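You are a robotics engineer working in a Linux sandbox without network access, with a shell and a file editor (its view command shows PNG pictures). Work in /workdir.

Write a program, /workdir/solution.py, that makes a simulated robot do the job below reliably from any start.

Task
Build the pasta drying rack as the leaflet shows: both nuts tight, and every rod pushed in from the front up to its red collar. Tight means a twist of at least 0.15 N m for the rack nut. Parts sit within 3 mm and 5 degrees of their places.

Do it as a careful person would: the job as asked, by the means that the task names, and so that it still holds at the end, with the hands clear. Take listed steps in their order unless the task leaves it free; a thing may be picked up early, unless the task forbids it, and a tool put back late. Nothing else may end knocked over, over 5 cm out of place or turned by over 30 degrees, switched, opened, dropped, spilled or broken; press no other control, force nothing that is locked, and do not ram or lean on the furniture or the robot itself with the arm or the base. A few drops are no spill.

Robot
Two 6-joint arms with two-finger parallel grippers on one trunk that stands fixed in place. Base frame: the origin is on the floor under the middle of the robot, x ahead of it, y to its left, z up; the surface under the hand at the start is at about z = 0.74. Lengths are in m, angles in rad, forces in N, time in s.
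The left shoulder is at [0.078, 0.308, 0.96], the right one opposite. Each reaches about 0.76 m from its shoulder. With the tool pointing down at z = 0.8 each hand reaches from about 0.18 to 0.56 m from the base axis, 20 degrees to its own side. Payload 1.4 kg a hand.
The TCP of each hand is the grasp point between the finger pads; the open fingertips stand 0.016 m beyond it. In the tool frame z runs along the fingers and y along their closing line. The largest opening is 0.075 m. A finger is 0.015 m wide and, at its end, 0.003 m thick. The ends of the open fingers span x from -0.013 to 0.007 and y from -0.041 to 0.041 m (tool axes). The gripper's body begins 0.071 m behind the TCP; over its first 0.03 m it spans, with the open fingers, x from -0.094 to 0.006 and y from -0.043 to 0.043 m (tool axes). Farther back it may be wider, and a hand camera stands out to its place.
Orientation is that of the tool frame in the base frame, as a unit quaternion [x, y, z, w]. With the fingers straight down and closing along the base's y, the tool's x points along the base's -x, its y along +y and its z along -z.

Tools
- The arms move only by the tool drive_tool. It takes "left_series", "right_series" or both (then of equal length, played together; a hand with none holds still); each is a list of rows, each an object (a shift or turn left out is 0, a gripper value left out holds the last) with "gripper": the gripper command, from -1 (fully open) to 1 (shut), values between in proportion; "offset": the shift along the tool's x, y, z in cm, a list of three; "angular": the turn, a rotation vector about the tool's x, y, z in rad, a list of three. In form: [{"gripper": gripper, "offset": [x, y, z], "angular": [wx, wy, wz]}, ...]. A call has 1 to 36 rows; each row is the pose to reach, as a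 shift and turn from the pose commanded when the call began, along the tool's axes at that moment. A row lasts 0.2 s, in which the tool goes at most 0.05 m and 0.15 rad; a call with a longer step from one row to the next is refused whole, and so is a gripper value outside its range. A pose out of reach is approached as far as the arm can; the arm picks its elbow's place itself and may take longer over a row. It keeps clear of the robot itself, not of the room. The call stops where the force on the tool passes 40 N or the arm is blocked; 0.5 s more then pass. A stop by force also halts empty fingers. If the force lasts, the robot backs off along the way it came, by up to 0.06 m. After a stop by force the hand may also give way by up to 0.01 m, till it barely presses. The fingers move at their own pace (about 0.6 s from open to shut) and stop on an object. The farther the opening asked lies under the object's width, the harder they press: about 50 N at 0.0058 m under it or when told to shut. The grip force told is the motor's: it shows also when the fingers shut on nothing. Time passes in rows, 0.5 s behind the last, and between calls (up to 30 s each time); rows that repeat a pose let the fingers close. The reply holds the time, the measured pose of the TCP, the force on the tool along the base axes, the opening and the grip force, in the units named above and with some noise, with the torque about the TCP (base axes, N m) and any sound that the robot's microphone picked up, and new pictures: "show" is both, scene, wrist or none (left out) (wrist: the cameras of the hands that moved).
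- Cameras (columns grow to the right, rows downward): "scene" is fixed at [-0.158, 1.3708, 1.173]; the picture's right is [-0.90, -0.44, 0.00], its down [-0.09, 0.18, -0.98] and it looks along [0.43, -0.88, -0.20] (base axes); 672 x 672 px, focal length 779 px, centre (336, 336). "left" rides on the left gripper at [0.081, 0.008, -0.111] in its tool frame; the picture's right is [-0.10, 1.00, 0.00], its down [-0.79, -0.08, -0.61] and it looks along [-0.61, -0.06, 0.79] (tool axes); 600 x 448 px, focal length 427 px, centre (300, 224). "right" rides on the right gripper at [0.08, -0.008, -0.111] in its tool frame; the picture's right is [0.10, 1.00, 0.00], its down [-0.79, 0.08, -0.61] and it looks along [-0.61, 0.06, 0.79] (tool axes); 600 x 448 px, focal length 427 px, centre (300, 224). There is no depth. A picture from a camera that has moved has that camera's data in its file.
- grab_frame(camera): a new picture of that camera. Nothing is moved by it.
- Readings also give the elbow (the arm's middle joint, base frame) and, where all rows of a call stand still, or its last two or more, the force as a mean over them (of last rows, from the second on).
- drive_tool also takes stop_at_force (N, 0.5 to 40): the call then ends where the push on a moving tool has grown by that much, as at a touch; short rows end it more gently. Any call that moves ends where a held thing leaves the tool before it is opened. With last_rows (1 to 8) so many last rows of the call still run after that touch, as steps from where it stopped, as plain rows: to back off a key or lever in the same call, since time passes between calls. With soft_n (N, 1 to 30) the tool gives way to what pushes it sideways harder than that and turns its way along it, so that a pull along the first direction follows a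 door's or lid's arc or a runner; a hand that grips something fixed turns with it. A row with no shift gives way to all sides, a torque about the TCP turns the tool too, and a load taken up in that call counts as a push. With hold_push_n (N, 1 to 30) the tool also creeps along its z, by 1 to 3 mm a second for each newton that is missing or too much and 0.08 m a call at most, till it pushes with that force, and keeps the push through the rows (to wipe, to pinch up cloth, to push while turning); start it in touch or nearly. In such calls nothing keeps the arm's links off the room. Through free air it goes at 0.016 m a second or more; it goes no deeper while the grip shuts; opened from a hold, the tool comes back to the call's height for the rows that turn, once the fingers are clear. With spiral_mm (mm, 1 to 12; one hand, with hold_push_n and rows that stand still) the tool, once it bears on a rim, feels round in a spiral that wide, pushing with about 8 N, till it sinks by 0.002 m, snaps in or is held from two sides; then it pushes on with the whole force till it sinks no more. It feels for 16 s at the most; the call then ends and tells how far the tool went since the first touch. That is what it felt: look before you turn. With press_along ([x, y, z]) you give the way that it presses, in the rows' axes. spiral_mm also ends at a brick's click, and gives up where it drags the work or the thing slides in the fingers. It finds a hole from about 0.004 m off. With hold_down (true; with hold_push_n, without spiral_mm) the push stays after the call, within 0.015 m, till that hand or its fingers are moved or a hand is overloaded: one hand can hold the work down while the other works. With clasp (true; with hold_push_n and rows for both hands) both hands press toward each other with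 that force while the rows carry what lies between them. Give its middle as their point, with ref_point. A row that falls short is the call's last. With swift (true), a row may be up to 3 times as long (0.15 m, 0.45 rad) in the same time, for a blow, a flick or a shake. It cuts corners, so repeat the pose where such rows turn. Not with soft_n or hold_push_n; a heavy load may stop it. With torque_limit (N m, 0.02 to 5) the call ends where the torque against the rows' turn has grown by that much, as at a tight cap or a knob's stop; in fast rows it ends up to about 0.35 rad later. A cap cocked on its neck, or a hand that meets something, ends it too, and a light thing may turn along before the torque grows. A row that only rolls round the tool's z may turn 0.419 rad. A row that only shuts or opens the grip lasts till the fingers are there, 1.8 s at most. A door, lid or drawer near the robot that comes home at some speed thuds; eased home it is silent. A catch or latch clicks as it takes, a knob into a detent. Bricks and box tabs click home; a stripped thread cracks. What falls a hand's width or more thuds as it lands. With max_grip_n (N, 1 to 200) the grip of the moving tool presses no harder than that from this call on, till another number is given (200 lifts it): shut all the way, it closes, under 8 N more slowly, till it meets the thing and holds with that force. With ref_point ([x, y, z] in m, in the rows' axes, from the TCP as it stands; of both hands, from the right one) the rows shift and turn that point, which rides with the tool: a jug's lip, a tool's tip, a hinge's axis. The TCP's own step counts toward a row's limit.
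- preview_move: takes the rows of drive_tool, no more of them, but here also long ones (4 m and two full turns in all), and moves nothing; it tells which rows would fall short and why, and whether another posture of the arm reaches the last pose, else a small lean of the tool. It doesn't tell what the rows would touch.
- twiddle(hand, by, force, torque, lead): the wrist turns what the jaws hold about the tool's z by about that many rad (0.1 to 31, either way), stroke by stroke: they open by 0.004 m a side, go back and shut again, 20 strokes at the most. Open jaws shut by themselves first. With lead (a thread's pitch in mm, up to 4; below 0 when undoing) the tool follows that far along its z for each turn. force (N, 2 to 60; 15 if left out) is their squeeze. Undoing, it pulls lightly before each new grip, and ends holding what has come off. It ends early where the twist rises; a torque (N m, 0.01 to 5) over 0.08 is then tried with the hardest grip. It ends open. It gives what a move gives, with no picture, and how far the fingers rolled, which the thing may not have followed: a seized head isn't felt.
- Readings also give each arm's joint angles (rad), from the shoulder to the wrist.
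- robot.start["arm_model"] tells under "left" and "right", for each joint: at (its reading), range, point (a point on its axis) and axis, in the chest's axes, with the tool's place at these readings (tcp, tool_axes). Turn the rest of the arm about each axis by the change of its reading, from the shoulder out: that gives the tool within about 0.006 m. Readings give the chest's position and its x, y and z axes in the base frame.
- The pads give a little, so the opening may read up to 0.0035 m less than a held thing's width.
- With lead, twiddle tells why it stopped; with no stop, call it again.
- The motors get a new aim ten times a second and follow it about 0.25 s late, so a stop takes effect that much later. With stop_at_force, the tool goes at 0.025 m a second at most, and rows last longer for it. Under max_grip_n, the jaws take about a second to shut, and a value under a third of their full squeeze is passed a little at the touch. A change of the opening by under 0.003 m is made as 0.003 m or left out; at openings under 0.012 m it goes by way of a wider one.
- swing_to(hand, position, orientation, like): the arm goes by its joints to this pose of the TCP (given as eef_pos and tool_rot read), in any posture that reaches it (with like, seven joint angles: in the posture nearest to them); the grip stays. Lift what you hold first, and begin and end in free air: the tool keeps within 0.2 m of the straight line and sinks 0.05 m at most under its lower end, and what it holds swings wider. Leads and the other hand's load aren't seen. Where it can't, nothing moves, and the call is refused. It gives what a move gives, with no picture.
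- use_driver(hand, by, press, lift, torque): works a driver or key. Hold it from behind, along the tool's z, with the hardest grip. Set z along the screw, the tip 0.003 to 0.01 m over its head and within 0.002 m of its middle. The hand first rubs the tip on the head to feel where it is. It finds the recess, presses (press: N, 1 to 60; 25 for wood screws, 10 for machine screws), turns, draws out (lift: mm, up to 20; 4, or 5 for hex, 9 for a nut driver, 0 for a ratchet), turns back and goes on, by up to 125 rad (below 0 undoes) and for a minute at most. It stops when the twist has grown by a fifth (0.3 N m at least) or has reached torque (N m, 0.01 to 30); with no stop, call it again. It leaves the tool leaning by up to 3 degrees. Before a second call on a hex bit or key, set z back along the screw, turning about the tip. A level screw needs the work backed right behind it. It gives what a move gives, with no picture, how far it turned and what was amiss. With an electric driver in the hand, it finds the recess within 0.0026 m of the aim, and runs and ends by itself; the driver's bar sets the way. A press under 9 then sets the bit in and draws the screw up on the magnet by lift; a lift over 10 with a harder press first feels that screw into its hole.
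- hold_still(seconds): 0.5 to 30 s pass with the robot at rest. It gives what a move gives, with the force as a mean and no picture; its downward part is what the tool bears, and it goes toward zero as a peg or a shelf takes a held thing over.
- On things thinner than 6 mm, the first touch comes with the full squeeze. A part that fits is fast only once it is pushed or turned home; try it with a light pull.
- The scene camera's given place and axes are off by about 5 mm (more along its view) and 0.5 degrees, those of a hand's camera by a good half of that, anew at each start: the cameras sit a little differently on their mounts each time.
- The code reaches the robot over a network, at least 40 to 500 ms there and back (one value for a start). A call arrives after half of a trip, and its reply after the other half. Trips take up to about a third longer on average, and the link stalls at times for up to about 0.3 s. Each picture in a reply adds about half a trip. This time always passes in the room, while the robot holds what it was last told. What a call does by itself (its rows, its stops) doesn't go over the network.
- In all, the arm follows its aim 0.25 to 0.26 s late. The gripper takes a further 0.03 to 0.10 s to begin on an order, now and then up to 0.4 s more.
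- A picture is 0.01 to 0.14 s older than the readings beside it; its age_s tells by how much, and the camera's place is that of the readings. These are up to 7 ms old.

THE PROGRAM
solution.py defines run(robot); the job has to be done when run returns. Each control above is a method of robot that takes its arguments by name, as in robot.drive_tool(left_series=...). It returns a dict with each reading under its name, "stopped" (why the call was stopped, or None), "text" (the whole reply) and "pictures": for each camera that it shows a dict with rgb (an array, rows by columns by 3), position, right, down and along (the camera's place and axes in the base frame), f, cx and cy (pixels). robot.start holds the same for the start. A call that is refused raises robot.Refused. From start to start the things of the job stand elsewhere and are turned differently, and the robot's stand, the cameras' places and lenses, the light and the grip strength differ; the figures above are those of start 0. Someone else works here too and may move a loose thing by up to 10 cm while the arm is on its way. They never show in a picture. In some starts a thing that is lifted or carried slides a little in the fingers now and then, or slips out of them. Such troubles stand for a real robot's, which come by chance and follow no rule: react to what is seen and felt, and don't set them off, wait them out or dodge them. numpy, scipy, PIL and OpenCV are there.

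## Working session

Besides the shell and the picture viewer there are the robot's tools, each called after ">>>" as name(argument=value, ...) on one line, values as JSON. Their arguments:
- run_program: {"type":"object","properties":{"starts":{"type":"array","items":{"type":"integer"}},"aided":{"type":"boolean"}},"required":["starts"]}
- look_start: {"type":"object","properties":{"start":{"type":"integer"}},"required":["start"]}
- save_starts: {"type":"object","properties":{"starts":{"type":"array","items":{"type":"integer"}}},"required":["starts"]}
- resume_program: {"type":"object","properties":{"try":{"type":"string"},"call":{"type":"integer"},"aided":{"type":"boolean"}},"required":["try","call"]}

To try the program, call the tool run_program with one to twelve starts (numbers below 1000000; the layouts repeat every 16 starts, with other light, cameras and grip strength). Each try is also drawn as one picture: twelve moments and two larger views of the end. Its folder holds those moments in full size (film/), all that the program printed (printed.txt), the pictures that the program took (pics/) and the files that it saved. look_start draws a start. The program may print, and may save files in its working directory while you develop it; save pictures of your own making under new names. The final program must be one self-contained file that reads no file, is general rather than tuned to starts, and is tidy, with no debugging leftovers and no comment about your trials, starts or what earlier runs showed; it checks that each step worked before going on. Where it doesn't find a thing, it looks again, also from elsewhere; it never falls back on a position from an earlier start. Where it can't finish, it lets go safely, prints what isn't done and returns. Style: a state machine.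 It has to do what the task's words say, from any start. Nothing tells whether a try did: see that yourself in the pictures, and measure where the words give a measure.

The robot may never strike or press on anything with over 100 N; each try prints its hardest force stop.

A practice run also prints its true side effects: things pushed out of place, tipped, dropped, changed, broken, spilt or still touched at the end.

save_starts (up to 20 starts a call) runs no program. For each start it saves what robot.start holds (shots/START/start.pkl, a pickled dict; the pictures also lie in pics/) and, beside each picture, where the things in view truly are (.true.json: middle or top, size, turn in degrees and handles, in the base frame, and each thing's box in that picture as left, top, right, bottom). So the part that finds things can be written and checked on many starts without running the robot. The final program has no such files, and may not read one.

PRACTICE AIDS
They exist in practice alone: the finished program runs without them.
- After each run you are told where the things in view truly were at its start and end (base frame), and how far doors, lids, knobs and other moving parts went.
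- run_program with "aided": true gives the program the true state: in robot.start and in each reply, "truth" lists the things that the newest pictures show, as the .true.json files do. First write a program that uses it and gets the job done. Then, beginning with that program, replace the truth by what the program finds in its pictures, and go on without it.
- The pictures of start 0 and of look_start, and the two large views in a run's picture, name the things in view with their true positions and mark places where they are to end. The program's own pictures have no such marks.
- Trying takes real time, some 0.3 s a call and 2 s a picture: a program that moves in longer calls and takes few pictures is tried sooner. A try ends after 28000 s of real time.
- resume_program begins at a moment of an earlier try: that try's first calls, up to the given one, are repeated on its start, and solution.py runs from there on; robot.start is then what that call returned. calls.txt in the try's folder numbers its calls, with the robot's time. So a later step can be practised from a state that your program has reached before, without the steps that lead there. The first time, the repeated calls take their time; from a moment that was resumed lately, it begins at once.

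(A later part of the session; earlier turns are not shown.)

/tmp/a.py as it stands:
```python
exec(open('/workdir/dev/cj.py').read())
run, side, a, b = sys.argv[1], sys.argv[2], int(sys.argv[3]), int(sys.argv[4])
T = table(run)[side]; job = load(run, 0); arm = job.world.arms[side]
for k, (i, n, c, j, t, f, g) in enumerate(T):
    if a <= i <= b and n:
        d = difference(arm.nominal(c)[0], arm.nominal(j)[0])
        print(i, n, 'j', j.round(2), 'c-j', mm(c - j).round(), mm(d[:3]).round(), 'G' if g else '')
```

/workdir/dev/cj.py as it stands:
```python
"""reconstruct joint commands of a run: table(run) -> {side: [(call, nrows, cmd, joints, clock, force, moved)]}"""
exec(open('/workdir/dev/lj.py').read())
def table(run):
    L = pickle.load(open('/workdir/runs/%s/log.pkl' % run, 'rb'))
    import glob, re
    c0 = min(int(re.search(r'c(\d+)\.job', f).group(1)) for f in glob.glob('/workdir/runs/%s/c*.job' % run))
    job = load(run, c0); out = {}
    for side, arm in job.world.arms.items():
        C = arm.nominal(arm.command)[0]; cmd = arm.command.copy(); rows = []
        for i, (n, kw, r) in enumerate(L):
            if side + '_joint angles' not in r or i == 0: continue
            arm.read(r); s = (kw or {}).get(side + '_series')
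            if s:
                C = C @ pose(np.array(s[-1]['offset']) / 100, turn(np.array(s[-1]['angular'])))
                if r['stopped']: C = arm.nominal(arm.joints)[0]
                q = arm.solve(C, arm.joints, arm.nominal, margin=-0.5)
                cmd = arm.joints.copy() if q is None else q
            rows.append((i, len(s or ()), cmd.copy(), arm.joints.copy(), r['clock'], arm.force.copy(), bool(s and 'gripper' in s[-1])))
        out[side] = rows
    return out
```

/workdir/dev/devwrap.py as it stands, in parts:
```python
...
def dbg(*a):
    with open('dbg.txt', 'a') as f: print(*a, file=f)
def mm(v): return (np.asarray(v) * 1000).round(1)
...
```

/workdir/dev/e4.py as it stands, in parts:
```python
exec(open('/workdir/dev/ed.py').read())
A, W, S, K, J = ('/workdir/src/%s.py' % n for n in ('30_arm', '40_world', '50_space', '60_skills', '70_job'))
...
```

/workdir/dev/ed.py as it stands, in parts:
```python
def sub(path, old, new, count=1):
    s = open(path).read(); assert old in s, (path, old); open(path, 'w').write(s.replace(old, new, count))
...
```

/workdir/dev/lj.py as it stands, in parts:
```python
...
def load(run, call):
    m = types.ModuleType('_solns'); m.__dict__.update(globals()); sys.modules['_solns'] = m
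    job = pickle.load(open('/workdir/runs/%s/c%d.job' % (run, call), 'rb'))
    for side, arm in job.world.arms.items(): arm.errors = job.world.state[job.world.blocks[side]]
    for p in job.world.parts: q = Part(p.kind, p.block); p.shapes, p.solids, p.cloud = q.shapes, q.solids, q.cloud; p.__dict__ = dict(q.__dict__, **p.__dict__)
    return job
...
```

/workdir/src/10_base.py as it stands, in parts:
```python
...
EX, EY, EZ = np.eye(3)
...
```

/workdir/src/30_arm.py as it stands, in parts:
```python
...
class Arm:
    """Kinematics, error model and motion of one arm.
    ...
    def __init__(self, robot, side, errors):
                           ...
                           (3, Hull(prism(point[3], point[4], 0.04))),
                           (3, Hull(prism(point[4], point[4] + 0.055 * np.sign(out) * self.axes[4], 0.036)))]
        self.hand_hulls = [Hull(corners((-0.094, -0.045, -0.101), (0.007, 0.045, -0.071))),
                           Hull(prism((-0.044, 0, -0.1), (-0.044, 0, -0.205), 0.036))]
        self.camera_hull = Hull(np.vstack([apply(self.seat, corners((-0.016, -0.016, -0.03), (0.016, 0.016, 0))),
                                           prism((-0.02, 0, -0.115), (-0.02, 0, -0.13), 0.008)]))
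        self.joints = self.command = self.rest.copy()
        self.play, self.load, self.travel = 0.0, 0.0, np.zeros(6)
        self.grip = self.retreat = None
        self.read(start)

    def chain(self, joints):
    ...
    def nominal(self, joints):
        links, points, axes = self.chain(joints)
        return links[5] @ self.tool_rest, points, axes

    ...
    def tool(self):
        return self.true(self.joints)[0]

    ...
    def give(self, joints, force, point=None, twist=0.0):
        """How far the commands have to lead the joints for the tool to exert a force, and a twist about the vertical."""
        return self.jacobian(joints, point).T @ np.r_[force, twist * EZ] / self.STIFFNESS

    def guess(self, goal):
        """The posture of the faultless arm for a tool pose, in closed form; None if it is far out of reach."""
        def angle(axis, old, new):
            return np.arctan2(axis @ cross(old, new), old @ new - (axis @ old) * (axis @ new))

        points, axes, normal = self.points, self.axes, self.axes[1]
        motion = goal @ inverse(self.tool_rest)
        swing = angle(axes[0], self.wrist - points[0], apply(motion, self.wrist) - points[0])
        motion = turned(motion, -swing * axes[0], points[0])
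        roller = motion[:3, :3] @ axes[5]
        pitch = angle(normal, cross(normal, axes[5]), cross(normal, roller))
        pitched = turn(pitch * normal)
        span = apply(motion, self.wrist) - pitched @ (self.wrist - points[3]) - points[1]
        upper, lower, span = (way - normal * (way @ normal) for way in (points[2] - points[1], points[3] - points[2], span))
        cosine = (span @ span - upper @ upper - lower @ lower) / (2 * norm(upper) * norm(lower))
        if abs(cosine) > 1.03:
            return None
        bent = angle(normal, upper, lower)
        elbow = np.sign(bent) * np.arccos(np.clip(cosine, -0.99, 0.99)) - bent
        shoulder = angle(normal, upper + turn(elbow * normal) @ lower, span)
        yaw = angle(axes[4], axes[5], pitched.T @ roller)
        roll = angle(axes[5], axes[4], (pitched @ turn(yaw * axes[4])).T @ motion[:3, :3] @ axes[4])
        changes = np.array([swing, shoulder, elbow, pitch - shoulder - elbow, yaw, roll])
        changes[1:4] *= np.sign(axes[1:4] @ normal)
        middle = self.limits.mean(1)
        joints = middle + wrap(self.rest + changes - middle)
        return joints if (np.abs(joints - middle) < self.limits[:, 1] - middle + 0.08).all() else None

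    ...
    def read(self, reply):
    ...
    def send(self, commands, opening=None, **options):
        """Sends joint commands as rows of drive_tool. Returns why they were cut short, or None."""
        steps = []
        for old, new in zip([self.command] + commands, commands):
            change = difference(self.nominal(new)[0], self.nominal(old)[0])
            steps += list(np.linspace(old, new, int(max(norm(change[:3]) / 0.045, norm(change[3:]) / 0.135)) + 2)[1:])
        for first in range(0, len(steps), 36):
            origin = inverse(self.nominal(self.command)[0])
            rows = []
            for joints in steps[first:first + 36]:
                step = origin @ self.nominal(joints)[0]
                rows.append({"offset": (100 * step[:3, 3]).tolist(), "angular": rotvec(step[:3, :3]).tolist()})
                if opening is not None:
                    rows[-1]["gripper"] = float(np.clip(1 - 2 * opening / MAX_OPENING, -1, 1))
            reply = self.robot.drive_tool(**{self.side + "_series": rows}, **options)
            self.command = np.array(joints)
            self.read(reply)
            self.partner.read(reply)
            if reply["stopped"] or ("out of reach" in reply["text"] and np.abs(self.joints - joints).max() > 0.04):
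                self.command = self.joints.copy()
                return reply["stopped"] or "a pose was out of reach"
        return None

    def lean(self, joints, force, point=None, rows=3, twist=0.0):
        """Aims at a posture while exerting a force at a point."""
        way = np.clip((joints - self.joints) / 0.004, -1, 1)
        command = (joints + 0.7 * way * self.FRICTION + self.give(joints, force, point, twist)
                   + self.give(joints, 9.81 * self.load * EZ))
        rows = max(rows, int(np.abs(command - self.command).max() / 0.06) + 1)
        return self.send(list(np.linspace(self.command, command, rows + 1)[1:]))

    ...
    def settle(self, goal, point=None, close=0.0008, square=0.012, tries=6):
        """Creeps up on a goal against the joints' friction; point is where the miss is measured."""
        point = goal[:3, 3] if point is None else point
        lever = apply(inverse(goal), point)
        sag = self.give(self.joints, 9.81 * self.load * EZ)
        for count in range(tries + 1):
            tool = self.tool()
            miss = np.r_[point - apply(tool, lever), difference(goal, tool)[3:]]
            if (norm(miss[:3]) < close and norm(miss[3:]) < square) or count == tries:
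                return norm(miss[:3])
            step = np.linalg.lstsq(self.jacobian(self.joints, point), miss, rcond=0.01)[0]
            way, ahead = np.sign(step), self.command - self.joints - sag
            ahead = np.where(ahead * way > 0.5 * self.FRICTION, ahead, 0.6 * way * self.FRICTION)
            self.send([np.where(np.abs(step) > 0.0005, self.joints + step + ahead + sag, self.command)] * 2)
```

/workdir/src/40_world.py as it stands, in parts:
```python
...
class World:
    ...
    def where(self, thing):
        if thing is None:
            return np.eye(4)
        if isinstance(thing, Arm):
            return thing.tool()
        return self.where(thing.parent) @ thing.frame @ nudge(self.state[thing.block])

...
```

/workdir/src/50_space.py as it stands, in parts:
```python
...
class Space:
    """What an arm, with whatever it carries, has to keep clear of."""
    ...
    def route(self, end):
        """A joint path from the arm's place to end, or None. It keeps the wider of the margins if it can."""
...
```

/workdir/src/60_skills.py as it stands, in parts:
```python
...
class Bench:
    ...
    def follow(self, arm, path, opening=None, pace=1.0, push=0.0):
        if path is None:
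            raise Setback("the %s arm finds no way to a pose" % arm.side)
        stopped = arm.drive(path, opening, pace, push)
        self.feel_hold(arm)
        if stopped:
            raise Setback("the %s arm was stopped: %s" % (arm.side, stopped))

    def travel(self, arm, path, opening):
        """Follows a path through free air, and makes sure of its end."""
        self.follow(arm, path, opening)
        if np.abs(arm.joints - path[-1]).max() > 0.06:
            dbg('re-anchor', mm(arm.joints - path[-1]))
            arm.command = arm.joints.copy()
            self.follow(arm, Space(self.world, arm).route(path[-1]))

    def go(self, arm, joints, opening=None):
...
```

```bash
cd /workdir; cat > /tmp/e.py <<'EOF'
exec(open('/workdir/dev/ed.py').read())
A, S = 'src/30_arm.py', 'src/60_skills.py'
sub(A, '''        self.grip = self.retreat = None
''', '''        self.grip = self.retreat = None
        self.adrift = False
''')
sub(A, '''            if reply["stopped"] or ("out of reach" in reply["text"] and np.abs(self.joints - joints).max() > 0.04):
                self.command = self.joints.copy()
                return reply["stopped"] or "a pose was out of reach"
        return None
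''', '''            is_short = "out of reach" in reply["text"]
            self.adrift |= is_short
            if reply["stopped"] or (is_short and np.abs(self.joints - joints).max() > 0.04):
                for arm in (self, self.partner):
                    arm.command, arm.adrift = arm.joints + arm.sag(arm.joints), True
                return reply["stopped"] or "a pose was out of reach"
        return None

    def anchor(self):
        """Rows count from the commanded pose, which a stop leaves unknown. This sets it to where the arm is."""
        self.command, like = self.joints.copy(), np.zeros(7)
        tool, like[self.live] = self.nominal(self.joints)[0], self.joints
        with contextlib.suppress(self.robot.Refused):
            self.read(self.robot.swing_to(hand=self.side, position=tool[:3, 3].tolist(), like=like.tolist(),
                                          orientation=Rotation.from_matrix(tool[:3, :3]).as_quat().tolist()))
            self.adrift = False
''')
sub(A, '''    def guess(self, goal):''', '''    def sag(self, joints):
        return self.give(joints, 9.81 * self.load * EZ)

    def guess(self, goal):''')
sub(A, '''        command = (joints + 0.7 * way * self.FRICTION + self.give(joints, force, point, twist)
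                   + self.give(joints, 9.81 * self.load * EZ))
''', '''        command = joints + 0.7 * way * self.FRICTION + self.give(joints, force, point, twist) + self.sag(joints)
''')
sub(A, '''        sag = self.give(self.joints, 9.81 * self.load * EZ)
''', '''        sag = self.sag(self.joints)
''')
sub(A, '''            ahead = np.where(ahead * way > 0.5 * self.FRICTION, ahead, 0.6 * way * self.FRICTION)
''', '''            ahead += way * np.clip(0.6 * self.FRICTION - way * ahead, 0, 2.4 * self.FRICTION)
''')
sub(S, '''        self.follow(arm, path, opening)
        if np.abs(arm.joints - path[-1]).max() > 0.06:
            dbg('re-anchor', mm(arm.joints - path[-1]))
            arm.command = arm.joints.copy()
            self.follow(arm, Space(self.world, arm).route(path[-1]))
''', '''        if arm.adrift and not arm.load:
            arm.anchor()
        self.follow(arm, path, opening)
        if np.abs(arm.joints - path[-1]).max() > 0.06:
            dbg('re-anchor', mm(arm.joints - path[-1]))
            arm.anchor()
            self.follow(arm, Space(self.world, arm).route(path[-1]))
''')
EOF
python3 /tmp/e.py
sed -n 272,322p src/60_skills.py; sed -n 272,300p src/70_job.py; dev/build.sh dev dev/hooks.py dev/xl.py
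```

```text
        if options:
            world.put(part, cheapest(options)[1], spread)
        return bool(options)

    def find_parts(self, plan):
        """Finds the parts as they are laid out: in their holders, or on the table."""
        missing = {part.kind for part in self.world.parts if part.frame is None}
        if "post" in missing:
            layers = plan.evidence(["wood"], TABLE + np.array([0.04, 0.065, 0.09, 0.13, 0.17]))
            for a, b in itertools.combinations(plan.spots((layers.min(0) + layers.mean(0)) / 2, 0.012, 0.2)[:4], 2):
                if abs(norm(a - b) - 0.18) < 0.02:
                    yaw = heading(a - b)
                    for place in (a, b):
                        self.admit("post", [flat(*place, TABLE + REST_SIZE[2], yaw)], STANDING, plan.pictures)
                    self.admit("rest", [flat(*(a + b) / 2, TABLE + REST_SIZE[2] / 2, yaw)], LYING, plan.pictures)
        if "beam" in missing:
            score, place, yaw = plan.bar(plan.evidence(["wood"], [TABLE + 0.018])[0], *BEAM_SIZE[:2])
            if score > 0.6:
                self.admit("beam", [flat(*place, TABLE + BEAM_SIZE[2] / 2, yaw)], LYING, plan.pictures)
        if "nut" in missing:
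            for place in plan.spots(plan.evidence(["green"], [TABLE + 0.014])[0], 0.012, 0.0):
                self.admit("nut", [flat(*place, TABLE, 0)], LYING, plan.pictures)
        if "rod" in missing:
            wood, red = (plan.evidence([kind], [ROD_LEVEL])[0] for kind in ("wood", "red"))
            collar = (COLLAR_BACK + COLLAR_FRONT) / 2
            for place in plan.spots(red, 0.005, -0.5):
                near = place + np.array(list(itertools.product((-0.002, 0, 0.002), repeat=2)))
                score, place, yaw = plan.bar(np.maximum(wood, red), 2 * ROD_HALF, ROD_RADIUS, near, -collar)
                if score > 0.6:
                    self.admit("rod", [flat(*place, ROD_LEVEL, yaw) @ pose(-collar * EX)],
                               [0.003, 0.003, 0.0003, 0.002, 0.002, 2 * DEG], plan.pictures)

    def missing(self):
        return [part for part in self.world.parts if part.frame is None and part.kind in MASS]

    def first_look(self):
        """Finds the base, and with it the gross errors of the arms; then the other parts and the fine ones."""
        world = self.world
        for arm in self.arms:
            self.go(arm, self.homes[arm], MAX_OPENING)
        pictures = [world.grab("scene")]
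        for arm in self.arms:
            for view in self.FIRST_VIEWS:
                joints = self.posture(arm, view, np.array([-0.01, 0, 0.03]) * self.whim())
                path = joints is not None and Space(world, arm).route(joints)
                if path:
                    self.travel(arm, path, MAX_OPENING)
                    pictures.append(world.grab(arm.side))
            self.park(arm)
            world.fit_seat(arm, [picture for picture in pictures if picture.camera == arm.side])
        self.find_base(Map(pictures))
        end = next(end for end in (1, -1) if end not in taken)
        post = self.choose(self.posts, lambda place: norm(place - self.socket(end)[:3, 3]))
        arm, (_, postures, symmetry) = self.fetch(post, lambda *choice: self.seating(
            *choice, post, self.socket(end), 0.035 * EZ, symmetries_of("post")))

        def goal(height):
            return shifted(self.socket(end) @ symmetry, height * EZ) @ inverse(post.frame)

        def offsets():
            return apply(world.where(post), [-TENON_LENGTH * EZ]) - self.socket(end)[:3, 3]

        rim = self.socket(end)[:3, 3]
        sides = apply(self.socket(end), [(-end, 0.3, 0), (-0.3 * end, 1, 0), (-end, -0.5, 0)]) - rim
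        self.present(arm, self.base, postures, [rim + 0.012 * EZ], 35, sides)
        self.lower(arm, goal, offsets, TENON_LENGTH + 0.005, rim, 0.0012, 8, 0.003)
        arm.lean(arm.joints, -12 * EZ, rim)
        arm.relax()
        self.feel_hold(arm)
        off = self.release(arm, self.socket(end) @ symmetry, [0.0004, 0.0004, 0.001, 0.015, 0.015, 0.01], self.base)
        if norm(off[:3]) > 0.002 or norm(off[3:5]) > 3 * DEG:
            raise Setback("the post does not stand right")
        post.placed = True

    # ---- beam

    def beam_seat(self):
        right, left = sorted((apply(self.world.where(post), POST_LENGTH * EZ) for post in self.posts),
                             key=lambda top: top[1])
        return flat(*((left + right) / 2 + BEAM_SIZE[2] / 2 * EZ), heading(left - right))
2582 solution.py
```

>>> run_program(starts=[92,97,103,98], aided=true)

```text
start 92: the program ran to its end; ended at 573 s after 266 calls; force stops 0; side effects: rack knob0 is still touched; picture: runs/030_start92/film.png
truly, at the start (base frame, m): rack base middle [0.383, 0.125, 0.754], turned 91.0 degrees; rack post middle [0.561, 0.122, 0.87], turned -109.0 degrees; rack post middle [0.502, -0.048, 0.87], turned -109.0 degrees; rack beam middle [0.239, 0.098, 0.752], turned -91.0 degrees; drying rod middle [0.426, 0.494, 0.759], turned -96.0 degrees; drying rod middle [0.423, 0.46, 0.759], turned -96.0 degrees; drying rod middle [0.419, 0.427, 0.759], turned -96.0 degrees; drying rod middle [0.416, 0.395, 0.759], turned -96.0 degrees; drying rod middle [0.43, -0.169, 0.759], turned -100.0 degrees; drying rod middle [0.424, -0.201, 0.759], turned -100.0 degrees; drying rod middle [0.418, -0.234, 0.759], turned -100.0 degrees; drying rod middle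 [0.412, -0.266, 0.759], turned -100.0 degrees; drying rod middle [0.406, -0.3, 0.759], turned -100.0 degrees; rack nut middle [0.26, 0.415, 0.75], turned -112.0 degrees; rod cradle middle [0.418, -0.234, 0.75], turned -100.0 degrees; post rest middle [0.531, 0.037, 0.753], turned -109.0 degrees
truly, at the end (base frame, m): rack base middle [0.384, 0.094, 0.754], turned 91.0 degrees; rack post middle [0.382, 0.28, 0.872], turned -89.0 degrees; rack post middle [0.386, -0.092, 0.872], turned 1.0 degrees; rack beam middle [0.385, 0.094, 0.97], turned 91.0 degrees; drying rod middle [0.426, 0.494, 0.759], turned -96.0 degrees; drying rod middle [0.423, 0.46, 0.759], turned -96.0 degrees; drying rod middle [0.419, 0.427, 0.759], turned -96.0 degrees; drying rod middle [0.416, 0.395, 0.759], turned -96.0 degrees; drying rod middle [0.43, -0.169, 0.759], turned -100.0 degrees; drying rod middle [0.424, -0.201, 0.759], turned -100.0 degrees; drying rod middle [0.418, -0.234, 0.759], turned -100.0 degrees; drying rod middle [0.412, -0.266, 0.759], turned -100.0 degrees; drying rod middle [0.406, -0.3, 0.759], turned -100.0 degrees; rack nut middle [0.253, 0.331, 0.787], turned -112.0 degrees; rod cradle middle [0.421, 0.445, 0.75], turned -96.0 degrees; rod cradle middle [0.418, -0.234, 0.75], turned -100.0 degrees
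NUT: the nut is not where it was
NUT: there is no room to lay the nut down
NUT: there is no room to lay the nut down
NUT: there is no room to lay the nut down
NUT: there is no room to lay the nut down
NUT: there is no room to lay the nut down
NUT: there is no room to lay the nut down
Not done: 2 x nut, 9 x rod

start 97: the program ran to its end; ended at 2358 s after 1061 calls; force stops 0; side effects: none; picture: runs/030_start97/film.png
truly, at the start (base frame, m): rack base middle [0.381, 0.093, 0.754], turned -89.0 degrees; rack post middle [0.512, 0.266, 0.87], turned -83.0 degrees; rack post middle [0.533, 0.087, 0.87], turned -83.0 degrees; rack beam middle [0.247, 0.085, 0.752], turned -86.0 degrees; drying rod middle [0.349, 0.527, 0.759], turned -61.0 degrees; drying rod middle [0.366, 0.497, 0.759], turned -61.0 degrees; drying rod middle [0.382, 0.468, 0.759], turned -61.0 degrees; drying rod middle [0.398, 0.439, 0.759], turned -61.0 degrees; drying rod middle [0.428, -0.209, 0.759], turned -101.0 degrees; drying rod middle [0.421, -0.241, 0.759], turned -101.0 degrees; drying rod middle [0.415, -0.274, 0.759], turned -101.0 degrees; drying rod middle [0.408, -0.306, 0.759], turned -101.0 degrees; drying rod middle [0.402, -0.34, 0.759], turned -101.0 degrees; rack nut middle [0.214, 0.418, 0.75], turned 84.0 degrees; rack nut middle [0.211, -0.165, 0.75], turned -74.0 degrees; rod cradle middle [0.415, -0.274, 0.75], turned -101.0 degrees
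truly, at the end (base frame, m): rack base middle [0.381, 0.093, 0.754], turned -89.0 degrees; rack post middle [0.379, 0.279, 0.872], turned -90.0 degrees; rack post middle [0.388, -0.092, 0.872], turned -180.0 degrees; rack beam middle [0.384, 0.093, 0.97], turned 91.0 degrees; drying rod middle [0.381, 0.245, 0.97], turned -88.0 degrees; drying rod middle [0.381, 0.207, 0.97], turned -89.0 degrees; drying rod middle [0.382, 0.169, 0.97], turned -89.0 degrees; drying rod middle [0.383, 0.131, 0.97], turned -89.0 degrees; drying rod middle [0.384, 0.093, 0.97], turned -89.0 degrees; drying rod middle [0.385, 0.055, 0.97], turned -89.0 degrees; drying rod middle [0.386, 0.017, 0.97], turned -88.0 degrees; drying rod middle [0.387, -0.021, 0.97], turned -88.0 degrees; drying rod middle [0.388, -0.059, 0.97], turned -89.0 degrees; rack nut middle [0.38, 0.279, 0.992], turned 96.0 degrees; rod cradle middle [0.374, 0.489, 0.75], turned -61.0 degrees; rod cradle middle [0.416, -0.273, 0.75], turned -102.0 degrees
The rack is built.

start 103: the program ran to its end; ended at 2120 s after 1127 calls; force stops 0; side effects: none; picture: runs/030_start103/film.png
truly, at the start (base frame, m): rack base middle [0.377, -0.053, 0.754], turned -101.0 degrees; rack post middle [0.52, 0.04, 0.87], turned -90.0 degrees; rack post middle [0.52, -0.14, 0.87], turned -90.0 degrees; rack beam middle [0.607, -0.143, 0.752], turned -83.0 degrees; drying rod middle [0.427, 0.342, 0.759], turned -82.0 degrees; drying rod middle [0.432, 0.308, 0.759], turned -82.0 degrees; drying rod middle [0.437, 0.275, 0.759], turned -82.0 degrees; drying rod middle [0.442, 0.242, 0.759], turned -82.0 degrees; drying rod middle [0.395, -0.351, 0.759], turned -91.0 degrees; drying rod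 middle [0.395, -0.384, 0.759], turned -91.0 degrees; drying rod middle [0.394, -0.417, 0.759], turned -91.0 degrees; drying rod middle [0.393, -0.45, 0.759], turned -91.0 degrees; drying rod middle [0.393, -0.484, 0.759], turned -91.0 degrees; rack nut middle [0.23, 0.258, 0.75], turned -68.0 degrees; rod cradle middle [0.435, 0.292, 0.75], turned -82.0 degrees; rod cradle middle [0.394, -0.417, 0.75], turned -91.0 degrees
truly, at the end (base frame, m): rack base middle [0.377, -0.053, 0.754], turned -101.0 degrees; rack post middle [0.412, 0.13, 0.872], turned -103.0 degrees; rack post middle [0.342, -0.235, 0.872], turned -13.0 degrees; rack beam middle [0.377, -0.053, 0.97], turned 79.0 degrees; drying rod middle [0.403, 0.096, 0.97], turned -101.0 degrees; drying rod middle [0.396, 0.059, 0.97], turned -100.0 degrees; drying rod middle [0.437, 0.278, 0.759], turned -82.0 degrees; drying rod middle [0.442, 0.246, 0.759], turned -82.0 degrees; drying rod middle [0.374, -0.053, 0.97], turned -101.0 degrees; drying rod middle [0.365, -0.09, 0.97], turned -101.0 degrees; drying rod middle [0.359, -0.127, 0.97], turned -101.0 degrees; drying rod middle [0.352, -0.165, 0.97], turned -101.0 degrees; drying rod middle [0.344, -0.202, 0.97], turned -101.0 degrees; rack nut middle [0.412, 0.13, 0.992], turned 5.0 degrees; rack nut middle [0.342, -0.235, 0.992], turned -158.0 degrees; rod cradle middle [0.399, -0.418, 0.75], turned -91.0 degrees
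BEAM: the beam does not go into its place
PRESS: neither arm reaches a rod that stands out
PRESS: neither arm reaches a rod that stands out
PRESS: neither arm reaches a rod that stands out
PRESS: neither arm reaches a rod that stands out
PRESS: neither arm reaches a rod that stands out
PRESS: neither arm reaches a rod that stands out
PRESS: neither arm reaches a rod that stands out
Not done: 3 x rod

start 98: the program ran to its end; ended at 1758 s after 816 calls; force stops 0; side effects: none; picture: runs/030_start98/film.png
truly, at the start (base frame, m): rack base middle [0.447, 0.044, 0.754], turned -91.0 degrees; rack post middle [0.579, 0.178, 0.87], turned -96.0 degrees; rack post middle [0.56, -0.001, 0.87], turned -96.0 degrees; rack beam middle [0.286, 0.026, 0.752], turned -94.0 degrees; drying rod middle [0.472, 0.473, 0.759], turned -98.0 degrees; drying rod middle [0.467, 0.439, 0.759], turned -98.0 degrees; drying rod middle [0.462, 0.406, 0.759], turned -98.0 degrees; drying rod middle [0.458, 0.373, 0.759], turned -98.0 degrees; drying rod middle [0.503, -0.241, 0.759], turned -87.0 degrees; drying rod middle [0.505, -0.274, 0.759], turned -87.0 degrees; drying rod middle [0.506, -0.307, 0.759], turned -87.0 degrees; drying rod middle [0.508, -0.34, 0.759], turned -87.0 degrees; drying rod middle [0.51, -0.375, 0.759], turned -87.0 degrees; rack nut middle [0.326, 0.309, 0.75], turned -125.0 degrees; rack nut middle [0.341, -0.247, 0.75], turned -88.0 degrees; rod cradle middle [0.465, 0.423, 0.75], turned -98.0 degrees
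truly, at the end (base frame, m): rack base middle [0.447, 0.043, 0.754], turned -91.0 degrees; rack post middle [0.45, 0.229, 0.872], turned -93.0 degrees; rack post middle [0.444, -0.143, 0.872], turned -3.0 degrees; rack beam middle [0.448, 0.043, 0.97], turned 89.0 degrees; drying rod middle [0.472, 0.473, 0.759], turned -98.0 degrees; drying rod middle [0.467, 0.439, 0.759], turned -98.0 degrees; drying rod middle [0.462, 0.406, 0.759], turned -98.0 degrees; drying rod middle [0.458, 0.373, 0.759], turned -98.0 degrees; drying rod middle [0.445, 0.044, 0.97], turned -91.0 degrees; drying rod middle [0.447, 0.006, 0.97], turned -91.0 degrees; drying rod middle [0.447, -0.033, 0.97], turned -91.0 degrees; drying rod middle [0.446, -0.07, 0.969], turned -91.0 degrees; drying rod middle [0.445, -0.108, 0.969], turned -91.0 degrees; rack nut middle [0.45, 0.229, 0.992], turned -159.0 degrees; rack nut middle [0.444, -0.143, 0.992], turned -94.0 degrees; rod cradle middle [0.465, 0.423, 0.75], turned -98.0 degrees
PRESS: neither arm reaches a rod that stands out
PRESS: neither arm reaches a rod that stands out
PRESS: neither arm reaches a rod that stands out
PRESS: neither arm reaches a rod that stands out
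PRESS: neither arm reaches a rod that stands out
PRESS: neither arm reaches a rod that stands out
PRESS: neither arm reaches a rod that stands out
Not done: 5 x rod
```

```bash
cd /workdir; grep -n "=====\|!!!!" runs/030_start92/dbg.txt | sed -n 5,14p; awk '/===== NUT/{f=1} f' runs/030_start92/dbg.txt | cut -c1-200 | grep -v "pic \|watch" | head -30; for s in 98 103; do echo; grep -E "^home|released rod|\[call|^rod " runs/030_start$s/dbg.txt | cut -c1-170; done
```

```text
116:===== BEAM call 153 t 293.1
175:===== NUT call 215 t 465.9
179:!!!!! SETBACK NUT the nut is not where it was call 218
180:===== RECOVER call 218 t 480.1
182:===== SEARCH call 224 t 503.1
203:===== NUT call 234 t 527.9
216:!!!!! SETBACK NUT there is no room to lay the nut down call 244
217:===== RECOVER call 244 t 549.2
222:===== NUT call 248 t 552.8
223:!!!!! SETBACK NUT there is no room to lay the nut down call 248
===== NUT call 215 t 465.9
pick nut left cost 1.10 [-5.8  0.  19.8] 25.0
confirm nut (0, 27, 27)
!!!!! SETBACK NUT the nut is not where it was call 218
===== RECOVER call 218 t 480.1
===== SEARCH call 224 t 503.1
admit nut [251.3 335.5 740.4] [0.02 0.03 1.  ] (75, 79, 79)
admit nut [252.2 336.8 762.8] [-0.06 -0.07 -1.  ] (81, 95, 147)
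admit nut [240.9 336.3 756.1] [ 0.93 -0.07 -0.35] (48, 68, 122)
admit nut [244.3 327.3 754.1] [ 0.63  0.75 -0.22] (58, 81, 115)
admit nut [251.3 326.5 752.4] [0.03 1.   0.08] (42, 62, 112)
admit nut [260.5 328.7 754.2] [-0.77  0.64 -0.09] (45, 57, 127)
admit nut [262.6 336.6 751. ] [-0.99 -0.01  0.16] (46, 60, 99)
admit nut [259.  344.  749.2] [-0.66 -0.7   0.28] (58, 72, 108)
admit nut [252.1 347.3 752.5] [-0.   -1.   -0.05] (53, 75, 110)
admit nut [244.7 345.7 753.2] [ 0.61 -0.79 -0.02] (46, 69, 115)
found nut [251.6 336.1 752.4] [-0.08 -0.08 -0.99]
===== NUT call 234 t 527.9
hand-over options 0 0 None []
hand-over options 0 0 None []
pick nut left cost 8.30 [2.  0.  2.5] 180.0
confirm nut (24, 29, 42)
confirm nut (25, 29, 42)
grasp nut left width 26.7 miss [0.3 0.  0. ]
      held nut est-true [-1.8  0.4  4. ] true [0.251, 0.33, 0.786] -112.0 0 inhand [-1.5  0.  -4.2] [ 0.    0.07 -0.32]
hand-over options 0 0 None []
hand-over options 0 0 None []
!!!!! SETBACK NUT there is no room to lay the nut down call 244
===== RECOVER call 244 t 549.2
      held nut est-true [-2.9 -0.6  4.9] true [0.252, 0.331, 0.786] -112.0 0 inhand [-1.   0.1 -4.8] [ 0.01 -0.04 -0.32]

rod -0.152 right roll 0.0
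home [ 1.9 -0.3 -0.6]
released rod [(72, 73, 77), (66, 68, 68), (42, 49, 65)] [ 0.3 -0.  -0.2] [-0.   -0.15  0.01]
rod -0.11399999999999999 right roll 0.0
home [ 1.2 -0.6  0. ]
released rod [(51, 55, 74), (68, 70, 70), (44, 52, 66)] [ 0.2  0.  -0.2] [-0.   -0.1   0.09]
rod -0.076 right roll 0.0
home [ 1.4 -0.7 -0.7]
released rod [(53, 57, 77), (67, 69, 69), (46, 54, 65)] [ 0.2 -0.  -0.2] [-0.   -0.07  0.03]
rod -0.038 right roll 0.0
home [ 1.3 -0.7 -0.7]
released rod [(47, 52, 74), (68, 70, 70), (33, 41, 56)] [ 0.   0.  -0.1] [-0.   -0.02 -0.02]
rod 0.0 right roll 0.0
home [ 0.2 -0.7 -0.3]
released rod [(46, 53, 74), (64, 68, 68), (25, 27, 50)] [-2.1  0.  -0.2] [-0.   -0.09 -0.02]

rod -0.152 right roll 0.0
home [ 1.5 -0.4 -0.2]
released rod [(49, 54, 72), (65, 68, 68), (12, 12, 30)] [-0.2 -0.1 -0.2] [ 0.   -0.04  0.08]
rod -0.11399999999999999 right roll 0.0
home [ 0.1 -1.  -0.7]
released rod [(44, 53, 78), (65, 68, 68), (0, 0, 24)] [ 0.1 -0.  -0.1] [ 0.   -0.07 -0.12]
rod -0.076 right roll 0.0
home [ 0.7 -0.8 -0.7]
released rod [(36, 42, 77), (66, 69, 69), (9, 10, 36)] [-0.   0.  -0.2] [ 0.   -0.01 -0.05]
rod -0.038 right roll 0.0
home [ 1.6 -0.3 -0.3]
released rod [(46, 53, 80), (65, 69, 69), (21, 26, 60)] [-0.1  0.1 -0.2] [ 0.   -0.   -0.12]
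rod 0.0 right roll 0.0
home [-0.2 -0.1 -0. ]
released rod [(45, 55, 78), (65, 68, 68), (26, 38, 57)] [-0.1  0.  -0.2] [-0.    0.14 -0.51]
rod 0.152 left roll 0.0
home [ 1.   0.4 -0.2]
released rod [(83, 87, 87), (65, 66, 66), (64, 76, 79)] [ 0.1 -0.1 -0.7] [-0.    0.09 -0.1 ]
rod 0.11399999999999999 left roll 0.0
home [-0.7  1.1  1.8]
released rod [(50, 63, 75), (60, 63, 63), (53, 65, 73)] [-2.8  0.1 -0.2] [-0.   -0.04  0.42]
```

```bash
cd /workdir; cat dev/tt.py; grep -E "=====|!!!!" runs/030_start103/dbg.txt | sed -n 5,24p | tr '\n' ';'; cat > dev/ro.py <<'EOF'
"""rod offsets along their axis against the beam, per picture: ro.py RUN from to"""
import pickle, sys, numpy as np
L = pickle.load(open('/workdir/runs/%s/log.pkl' % sys.argv[1], 'rb')); last = None
for i in range(int(sys.argv[2]), min(len(L), int(sys.argv[3]) + 1)):
    tr = L[i][2].get('truth', []); beam = [t for t in tr if t['name'] == 'rack beam']; base = [t for t in tr if t['name'] == 'rack base']
    if not beam or L[i][0] != 'grab_frame': continue
    b = np.array(beam[0]['centre']); a = np.radians(beam[0]['yaw']); u = np.array([np.cos(a), np.sin(a), 0]); u *= np.sign(u[1]); v = np.array([u[1], -u[0], 0])
    rods = {int(round((np.array(t['centre']) - b) @ u / 0.038)): round(float((np.array(t['centre']) - b) @ v * 1000)) for t in tr if t['name'] == 'drying rod' and abs(t['centre'][2] - 0.97) < 0.01}
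    line = '%s beam %s tilt %s %s' % (dict(sorted(rods.items())), b, beam[0]['tilt'], [(t['centre'], t['tilt']) for t in base])
    if line != last: print(i, L[i][1]['camera'], line)
    last = line
EOF
python3 dev/ro.py 030_start103 780 1130 | awk 'NR%2==0' | cut -c1-170 | tail -42
```

```text
import pickle, sys, numpy as np
L = pickle.load(open('/workdir/runs/%s/log.pkl' % sys.argv[1], 'rb')); name = sys.argv[4]; zmin = float(sys.argv[5]) if len(sys.argv) > 5 else 0
for i in range(int(sys.argv[2]), min(len(L), int(sys.argv[3]) + 1)):
    n, kw, r = L[i]
    if n == 'grab_frame':
        print(i, kw['camera'][0], ' '.join('%s:%s/%s/%s' % (t['name'].split()[-1], str(t['centre']).replace(' ', ''), t['yaw'], t['tilt']) for t in r.get('truth', []) if any(k in t['name'] for k in name.split(',')) and t['centre'][2] > zmin))
===== BEAM call 180 t 271.2;!!!!! SETBACK BEAM the beam does not go into its place call 321;===== RECOVER call 321 t 485.3;===== BEAM call 327 t 493.8;===== NUT call 370 t 549.7;===== TIGHTEN call 410 t 626.6;===== NUT call 524 t 933.7;===== TIGHTEN call 621 t 1062.1;===== ROD call 754 t 1387.3;===== ROD call 802 t 1475.8;===== ROD call 848 t 1577.2;===== ROD call 901 t 1677.5;===== ROD call 948 t 1770.0;===== ROD call 1000 t 1872.1;===== ROD call 1055 t 1965.5;===== PRESS call 1105 t 2058.5;!!!!! SETBACK PRESS neither arm reaches a rod that stands out call 1105;===== RECOVER call 1105 t 2058.5;===== PRESS call 1110 t 2080.2;!!!!! SETBACK PRESS neither arm reaches a rod that stands out call 1110;786 left {-4: -105} beam [ 0.377 -0.053  0.97 ] tilt 180 [([0.377, -0.053, 0.754], 0)]
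790 left {-4: -55} beam [ 0.377 -0.053  0.97 ] tilt 180 [([0.377, -0.053, 0.754], 0)]
794 left {-4: -10} beam [ 0.377 -0.054  0.97 ] tilt 180 [([0.377, -0.053, 0.754], 0)]
814 right {-4: 0, -3: -146} beam [ 0.377 -0.053  0.97 ] tilt 180 [([0.377, -0.053, 0.754], 0)]
829 left {-4: 0, -3: -120} beam [ 0.377 -0.053  0.97 ] tilt 180 [([0.377, -0.053, 0.754], 0)]
833 left {-4: 0, -3: -77} beam [ 0.377 -0.053  0.97 ] tilt 180 [([0.377, -0.053, 0.754], 0)]
837 left {-4: 0, -3: -28} beam [ 0.377 -0.053  0.97 ] tilt 180 [([0.377, -0.053, 0.754], 0)]
846 left {-4: 0, -3: 0} beam [ 0.377 -0.053  0.97 ] tilt 180 [([0.377, -0.053, 0.754], 0)]
864 left {-4: 0, -3: 0, -2: -146} beam [ 0.377 -0.053  0.97 ] tilt 180 [([0.377, -0.053, 0.754], 0)]
882 left {-4: 0, -3: 0, -2: -121} beam [ 0.377 -0.053  0.97 ] tilt 180 [([0.377, -0.053, 0.754], 0)]
886 left {-4: 0, -3: 0, -2: -78} beam [ 0.377 -0.053  0.97 ] tilt 180 [([0.377, -0.053, 0.754], 0)]
890 left {-4: 0, -3: 0, -2: -28} beam [ 0.377 -0.053  0.97 ] tilt 180 [([0.377, -0.053, 0.754], 0)]
899 left {-4: 0, -3: 0, -2: 1} beam [ 0.377 -0.053  0.97 ] tilt 180 [([0.377, -0.053, 0.754], 0)]
915 right {-4: 0, -3: 0, -2: 0, -1: -148} beam [ 0.377 -0.053  0.97 ] tilt 180 [([0.377, -0.053, 0.754], 0)]
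930 left {-4: 0, -3: 0, -2: 0, -1: -123} beam [ 0.377 -0.053  0.97 ] tilt 180 [([0.377, -0.053, 0.754], 0)]
934 left {-4: 0, -3: 0, -2: 0, -1: -81} beam [ 0.377 -0.053  0.97 ] tilt 180 [([0.377, -0.053, 0.754], 0)]
938 left {-4: 0, -3: 0, -2: 1, -1: -32} beam [ 0.377 -0.053  0.97 ] tilt 180 [([0.377, -0.053, 0.754], 0)]
946 left {-4: 0, -3: 1, -2: 1, -1: 0} beam [ 0.377 -0.053  0.97 ] tilt 180 [([0.377, -0.053, 0.754], 0)]
964 right {-4: 0, -3: 0, -2: 0, -1: 0, 0: -145} beam [ 0.377 -0.053  0.97 ] tilt 180 [([0.377, -0.053, 0.754], 0)]
973 left {-4: 0, -3: 0, -2: 0, -1: 0, 0: -133} beam [ 0.377 -0.053  0.97 ] tilt 180 [([0.377, -0.053, 0.754], 0)]
983 left {-4: 0, -3: 0, -2: 0, -1: 0, 0: -101} beam [ 0.377 -0.053  0.97 ] tilt 180 [([0.377, -0.053, 0.754], 0)]
987 left {-4: 0, -3: 0, -2: 1, -1: 0, 0: -51} beam [ 0.377 -0.053  0.97 ] tilt 180 [([0.377, -0.053, 0.754], 0)]
991 left {-4: 0, -3: 1, -2: 1, -1: 0, 0: -5} beam [ 0.377 -0.053  0.97 ] tilt 180 [([0.377, -0.053, 0.754], 0)]
1016 left {-4: 0, -3: 0, -2: 1, -1: 0, 0: 0, 4: -147} beam [ 0.377 -0.053  0.97 ] tilt 180 [([0.377, -0.053, 0.754], 0)]
1036 right {-4: 0, -3: 0, -2: 0, -1: 0, 0: 0, 4: -123} beam [ 0.377 -0.053  0.97 ] tilt 180 [([0.377, -0.053, 0.754], 0)]
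1040 right {-4: 0, -3: 0, -2: 0, -1: 0, 0: 0, 4: -80} beam [ 0.377 -0.053  0.97 ] tilt 180 [([0.377, -0.053, 0.754], 0)]
1044 right {-4: 0, -3: 0, -2: 0, -1: 0, 0: 0, 4: -31} beam [ 0.377 -0.053  0.97 ] tilt 180 [([0.377, -0.053, 0.754], 0)]
1053 right {-4: 0, -3: 1, -2: 1, -1: 0, 0: 0, 4: 0} beam [ 0.377 -0.053  0.97 ] tilt 180 [([0.377, -0.053, 0.754], 0)]
1075 right {-4: 0, -3: 1, -2: 1, -1: 0, 0: 0, 3: -138, 4: 0} beam [ 0.377 -0.053  0.97 ] tilt 180 [([0.377, -0.053, 0.754], 0)]
1088 right {-4: 0, -3: 0, -2: 0, -1: -1, 0: 0, 3: -89, 4: 0} beam [ 0.377 -0.053  0.97 ] tilt 180 [([0.377, -0.053, 0.754], 0)]
1092 right {-4: 0, -3: 0, -2: 0, -1: -1, 0: 0, 3: -39, 4: 0} beam [ 0.377 -0.053  0.97 ] tilt 180 [([0.377, -0.053, 0.754], 0)]
1096 right {-4: 0, -3: 1, -2: 0, -1: 0, 0: 0, 3: 0, 4: 0} beam [ 0.379 -0.054  0.97 ] tilt 179 [([0.377, -0.053, 0.754], 0)]
```

```bash
cd /workdir; sed -n 1,75p src/40_world.py
```

```text
# ---------------------------------------------------------------- the filter

class Tally(namedtuple("Tally", "matched expected visible")):
    """Points of an outline: those that were found, that should have been found, and that were in view."""

    def share(self):
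        return self.matched / (self.visible + 4)

    def score(self, fine=0.5):
        return self.matched - fine * (self.expected - self.matched)

    def is_amiss(self, least=0.3):
        return self.expected > 12 and self.matched < least * (self.expected + 4)

    def __add__(self, other):
        return Tally(*(int(a + b) for a, b in zip(self, other)))


UNSEEN = Tally(0, 0, 0)


class Part:
    """frame is relative to parent: None (the world), an arm's tool or another part. seen tells of the last picture."""

    def __init__(self, kind, block):
        self.kind, self.block, self.shapes = kind, block, shapes_of(kind)
        self.solids = [shape for shape in self.shapes if shape.half is not None]
        self.cloud = np.vstack([np.zeros(3)] + [apply(shape.frame, shape.cloud()) for shape in self.solids])
        self.parent = self.frame = self.last_pose = None
        self.seen, self.placed, self.haunts = UNSEEN, False, False

    def is_held(self):
        return isinstance(self.parent, Arm)


class World:
    """One Kalman filter over the errors of arms and cameras and the poses of the parts."""
    COUNTS = {"base": 1, "beam": 1, "rest": 1, "post": 2, "nut": 2, "rod": len(HOLES), "fingers": 1}

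    def __init__(self, robot):
        self.robot = robot
        size = len(Arm.ERROR_MEAN)
        self.blocks = {"left": slice(0, size), "right": slice(size, 2 * size), "scene": slice(2 * size, 2 * size + 6)}
        kinds = [kind for kind, count in self.COUNTS.items() for _ in range(count)]
        self.parts = [Part(kind, slice(2 * size + 6 * i, 2 * size + 6 * i + 6)) for i, kind in enumerate(kinds, 1)]
        self.state = np.r_[Arm.ERROR_MEAN, Arm.ERROR_MEAN, np.zeros(6 + 6 * len(kinds))]
        self.cover = np.diag(np.r_[Arm.ERROR_SPREAD, Arm.ERROR_SPREAD, 0.006, 0.006, 0.012, [0.01] * 3,
                                   np.full(6 * len(kinds), 0.01)] ** 2)
        self.arms = {side: Arm(robot, side, self.state[self.blocks[side]]) for side in SIDES}
        for side, other in (SIDES, SIDES[::-1]):
            self.arms[side].partner = self.arms[other]
        self.first_belief = self.state.copy(), self.cover.copy()
        self.casts = {camera: Picture(camera, data).colour_cast() for camera, data in robot.start["pictures"].items()}

    def all(self, kind):
        return [part for part in self.parts if part.kind == kind]

    def known(self):
        return [part for part in self.parts if part.frame is not None]

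    def where(self, thing):
        if thing is None:
            return np.eye(4)
        if isinstance(thing, Arm):
            return thing.tool()
        return self.where(thing.parent) @ thing.frame @ nudge(self.state[thing.block])

    def sensitivity(self, thing):
        """The thing's twist for a change in each entry of the state."""
        if isinstance(thing, Part):
            result = self.sensitivity(thing.parent)
            result[:, thing.block] = adjoint(self.where(thing))
            return result
        result = np.zeros((6, len(self.state)))
        if thing is not None:
```

```bash
cd /workdir; python3 dev/ro.py 030_start103 1094 1110 | cut -c1-170; python3 /tmp/a.py 030_start103 left 1085 1104; awk '/===== ROD call 1055/{f=1} f' runs/030_start103/dbg.txt | grep -v "pic \|watch" | cut -c1-150 | sed -n 8,44p
```

```text
1094 right {-4: 0, -3: 0, -2: 0, -1: -1, 0: 0, 3: -15, 4: 0} beam [ 0.377 -0.053  0.97 ] tilt 180 [([0.377, -0.053, 0.754], 0)]
1096 right {-4: 0, -3: 1, -2: 0, -1: 0, 0: 0, 3: 0, 4: 0} beam [ 0.379 -0.054  0.97 ] tilt 179 [([0.377, -0.053, 0.754], 0)]
1103 right {-4: -4, -3: -3, -2: -4, -1: -5, 0: -3, 3: -3, 4: -3} beam [ 0.377 -0.053  0.97 ] tilt 180 [([0.377, -0.053, 0.754], 0)]
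1085 2 j [ 0.97 -0.18  2.02  0.89  1.95  0.67] c-j [ -8.  -8.   6. -19.  -8.  -9.] [ 2. -1.  1.] 
1087 5 j [ 0.93 -0.13  1.98  0.86  1.94  0.63] c-j [ -8.   2.  -6. -15. -12. -14.] [ 3. -3.  2.] 
1089 6 j [ 0.86 -0.06  1.92  0.83  1.91  0.57] c-j [ -5.   3.  -4. -18.  -8. -13.] [ 4. -3.  2.] 
1091 6 j [0.82 0.01 1.86 0.81 1.89 0.51] c-j [ -6.   3.  -4. -18. -11.  -8.] [ 4. -3.  1.] 
1093 6 j [0.78 0.08 1.79 0.8  1.88 0.48] c-j [-11.  10. -12. -14. -18. -14.] [ 5. -3.  1.] 
1095 5 j [0.74 0.14 1.71 0.81 1.86 0.44] c-j [-13.  15. -13. -30. -13. -12.] [10. -4.  1.] 
1097 4 j [0.73 0.17 1.67 0.84 1.84 0.43] c-j [-12.  16.  -4. -56.  -1. -11.] [14. -6. -0.] 
1098 2 j [0.72 0.17 1.67 0.82 1.84 0.42] c-j [-13.  24.   9. -87.  10. -11.] [18. -6. -5.] 
1099 2 j [0.72 0.17 1.67 0.82 1.84 0.42] c-j [ -13.   31.   13. -112.   19.    3.] [22. -8. -6.] 
1100 2 j [0.72 0.18 1.67 0.81 1.84 0.42] c-j [ -12.   37.   16. -127.   22.   -5.] [25. -9. -8.] 
1101 3 j [0.71 0.19 1.67 0.75 1.86 0.42] c-j [ -9.  19.  17. -67.   2.  -3.] [11. -4. -7.] G
1102 7 j [0.76 0.11 1.59 0.97 1.85 0.46] c-j [  0. -12. -15.  10.  -2.   4.] [-0. -0.  8.] 
      held rod est-true [-3.2 -0.9 -1.4] true [0.258, 0.086, 0.973] -101.0 89 inhand [-29.8   0.2  26.1] [0.07 1.46 0.11]
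      held rod est-true [-4.3 -0.5  0.3] true [0.258, 0.086, 0.973] -101.0 89 inhand [-29.6   0.5  24. ] [-0.01  0.33 -0.02]
doubts [2.9]
      held rod est-true [-5.   0.  -0.8] true [0.258, 0.086, 0.973] -101.0 89 inhand [-29.4   0.8  23.3] [-0.12  0.11 -0.18]
      held rod est-true [-2.3 -0.5 -0.1] true [0.258, 0.086, 0.973] -101.0 89 inhand [-32.1   0.8  24.1] [-0.11  0.34 -0.16]
      held rod est-true [-1.4 -0.7  0.7] true [0.263, 0.085, 0.971] -101.0 90 inhand [-32.1   0.8  24.4] [-0.1   0.37 -0.14]
recovered rod [-15.7   3.1  -0.1] [0.01 0.03 0.  ] (30, 40, 53) from (32, 51, 64)
line up rod 0.4
   creep -1.0 [-1.9  0.5 -0.5] [-1.2  1.9 -3.9]
   creep 2.0 [ 0.9  0.7 -0.8] [-0.2 -2.1  0.4]
   creep 5.0 [ 4.8  0.4 -0.4] [-1.6  1.6 -3. ]
   creep 8.0 [ 8.1  0.5 -0.4] [-0.9  2.3 -3.9]
   creep 11.0 [10.   0.1 -0.8] [-0.8  0.4 -1.5]
      held rod est-true [-17.6   2.8   0.3] true [0.292, 0.079, 0.97] -101.0 90 inhand [-18.4   0.8  16.2] [-0.1  -0.07 -0.14]
threaded [-0. -0.  1.] depth 9.4 9.9 sway -0.5
      held rod est-true [-17.3   3.2   0.2] true [0.311, 0.074, 0.97] -101.0 90 inhand [-18.6   0.8  16. ] [-0.1  -0.13 -0.14]
stage 105.0 sway -0.5 [-105.8   -0.4   -0.9]
      held rod est-true [-17.7   2.8   0.2] true [0.336, 0.07, 0.97] -101.0 90 inhand [-18.3   0.8  16.4] [-0.1  -0.12 -0.14]
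stage 80.0 sway -0.4 [-80.8  -0.2  -0.5]
      held rod est-true [-17.2   3.3   0.4] true [0.36, 0.065, 0.97] -101.0 90 inhand [-18.2   0.8  16.3] [-0.1   0.04 -0.15]
stage 55.0 sway -0.4 [-55.8  -0.   -0.3]
      held rod est-true [-19.4   3.4   0.3] true [0.384, 0.061, 0.97] -101.0 90 inhand [-16.8   0.8  15.6] [-0.1   0.06 -0.15]
stage 30.0 sway -0.3 [-32.    0.1  -0.3]
      held rod est-true [-17.1   3.5   0.3] true [0.401, 0.058, 0.97] -101.0 90 inhand [-18.3   0.8  16.6] [-0.1   0.01 -0.14]
stage 8.0 sway 2.3 [-14.3   0.9  -0.3]
home [-0.7  1.1  1.8]
released rod [(50, 63, 75), (60, 63, 63), (53, 65, 73)] [-2.8  0.1 -0.2] [-0.   -0.04  0.42]
===== PRESS call 1105 t 2058.5
!!!!! SETBACK PRESS neither arm reaches a rod that stands out call 1105
===== RECOVER call 1105 t 2058.5
===== PRESS call 1110 t 2080.2
!!!!! SETBACK PRESS neither arm reaches a rod that stands out call 1110
===== RECOVER call 1110 t 2080.2
===== PRESS call 1113 t 2086.3
!!!!! SETBACK PRESS neither arm reaches a rod that stands out call 1113
===== RECOVER call 1113 t 2086.3
===== PRESS call 1116 t 2092.7
```

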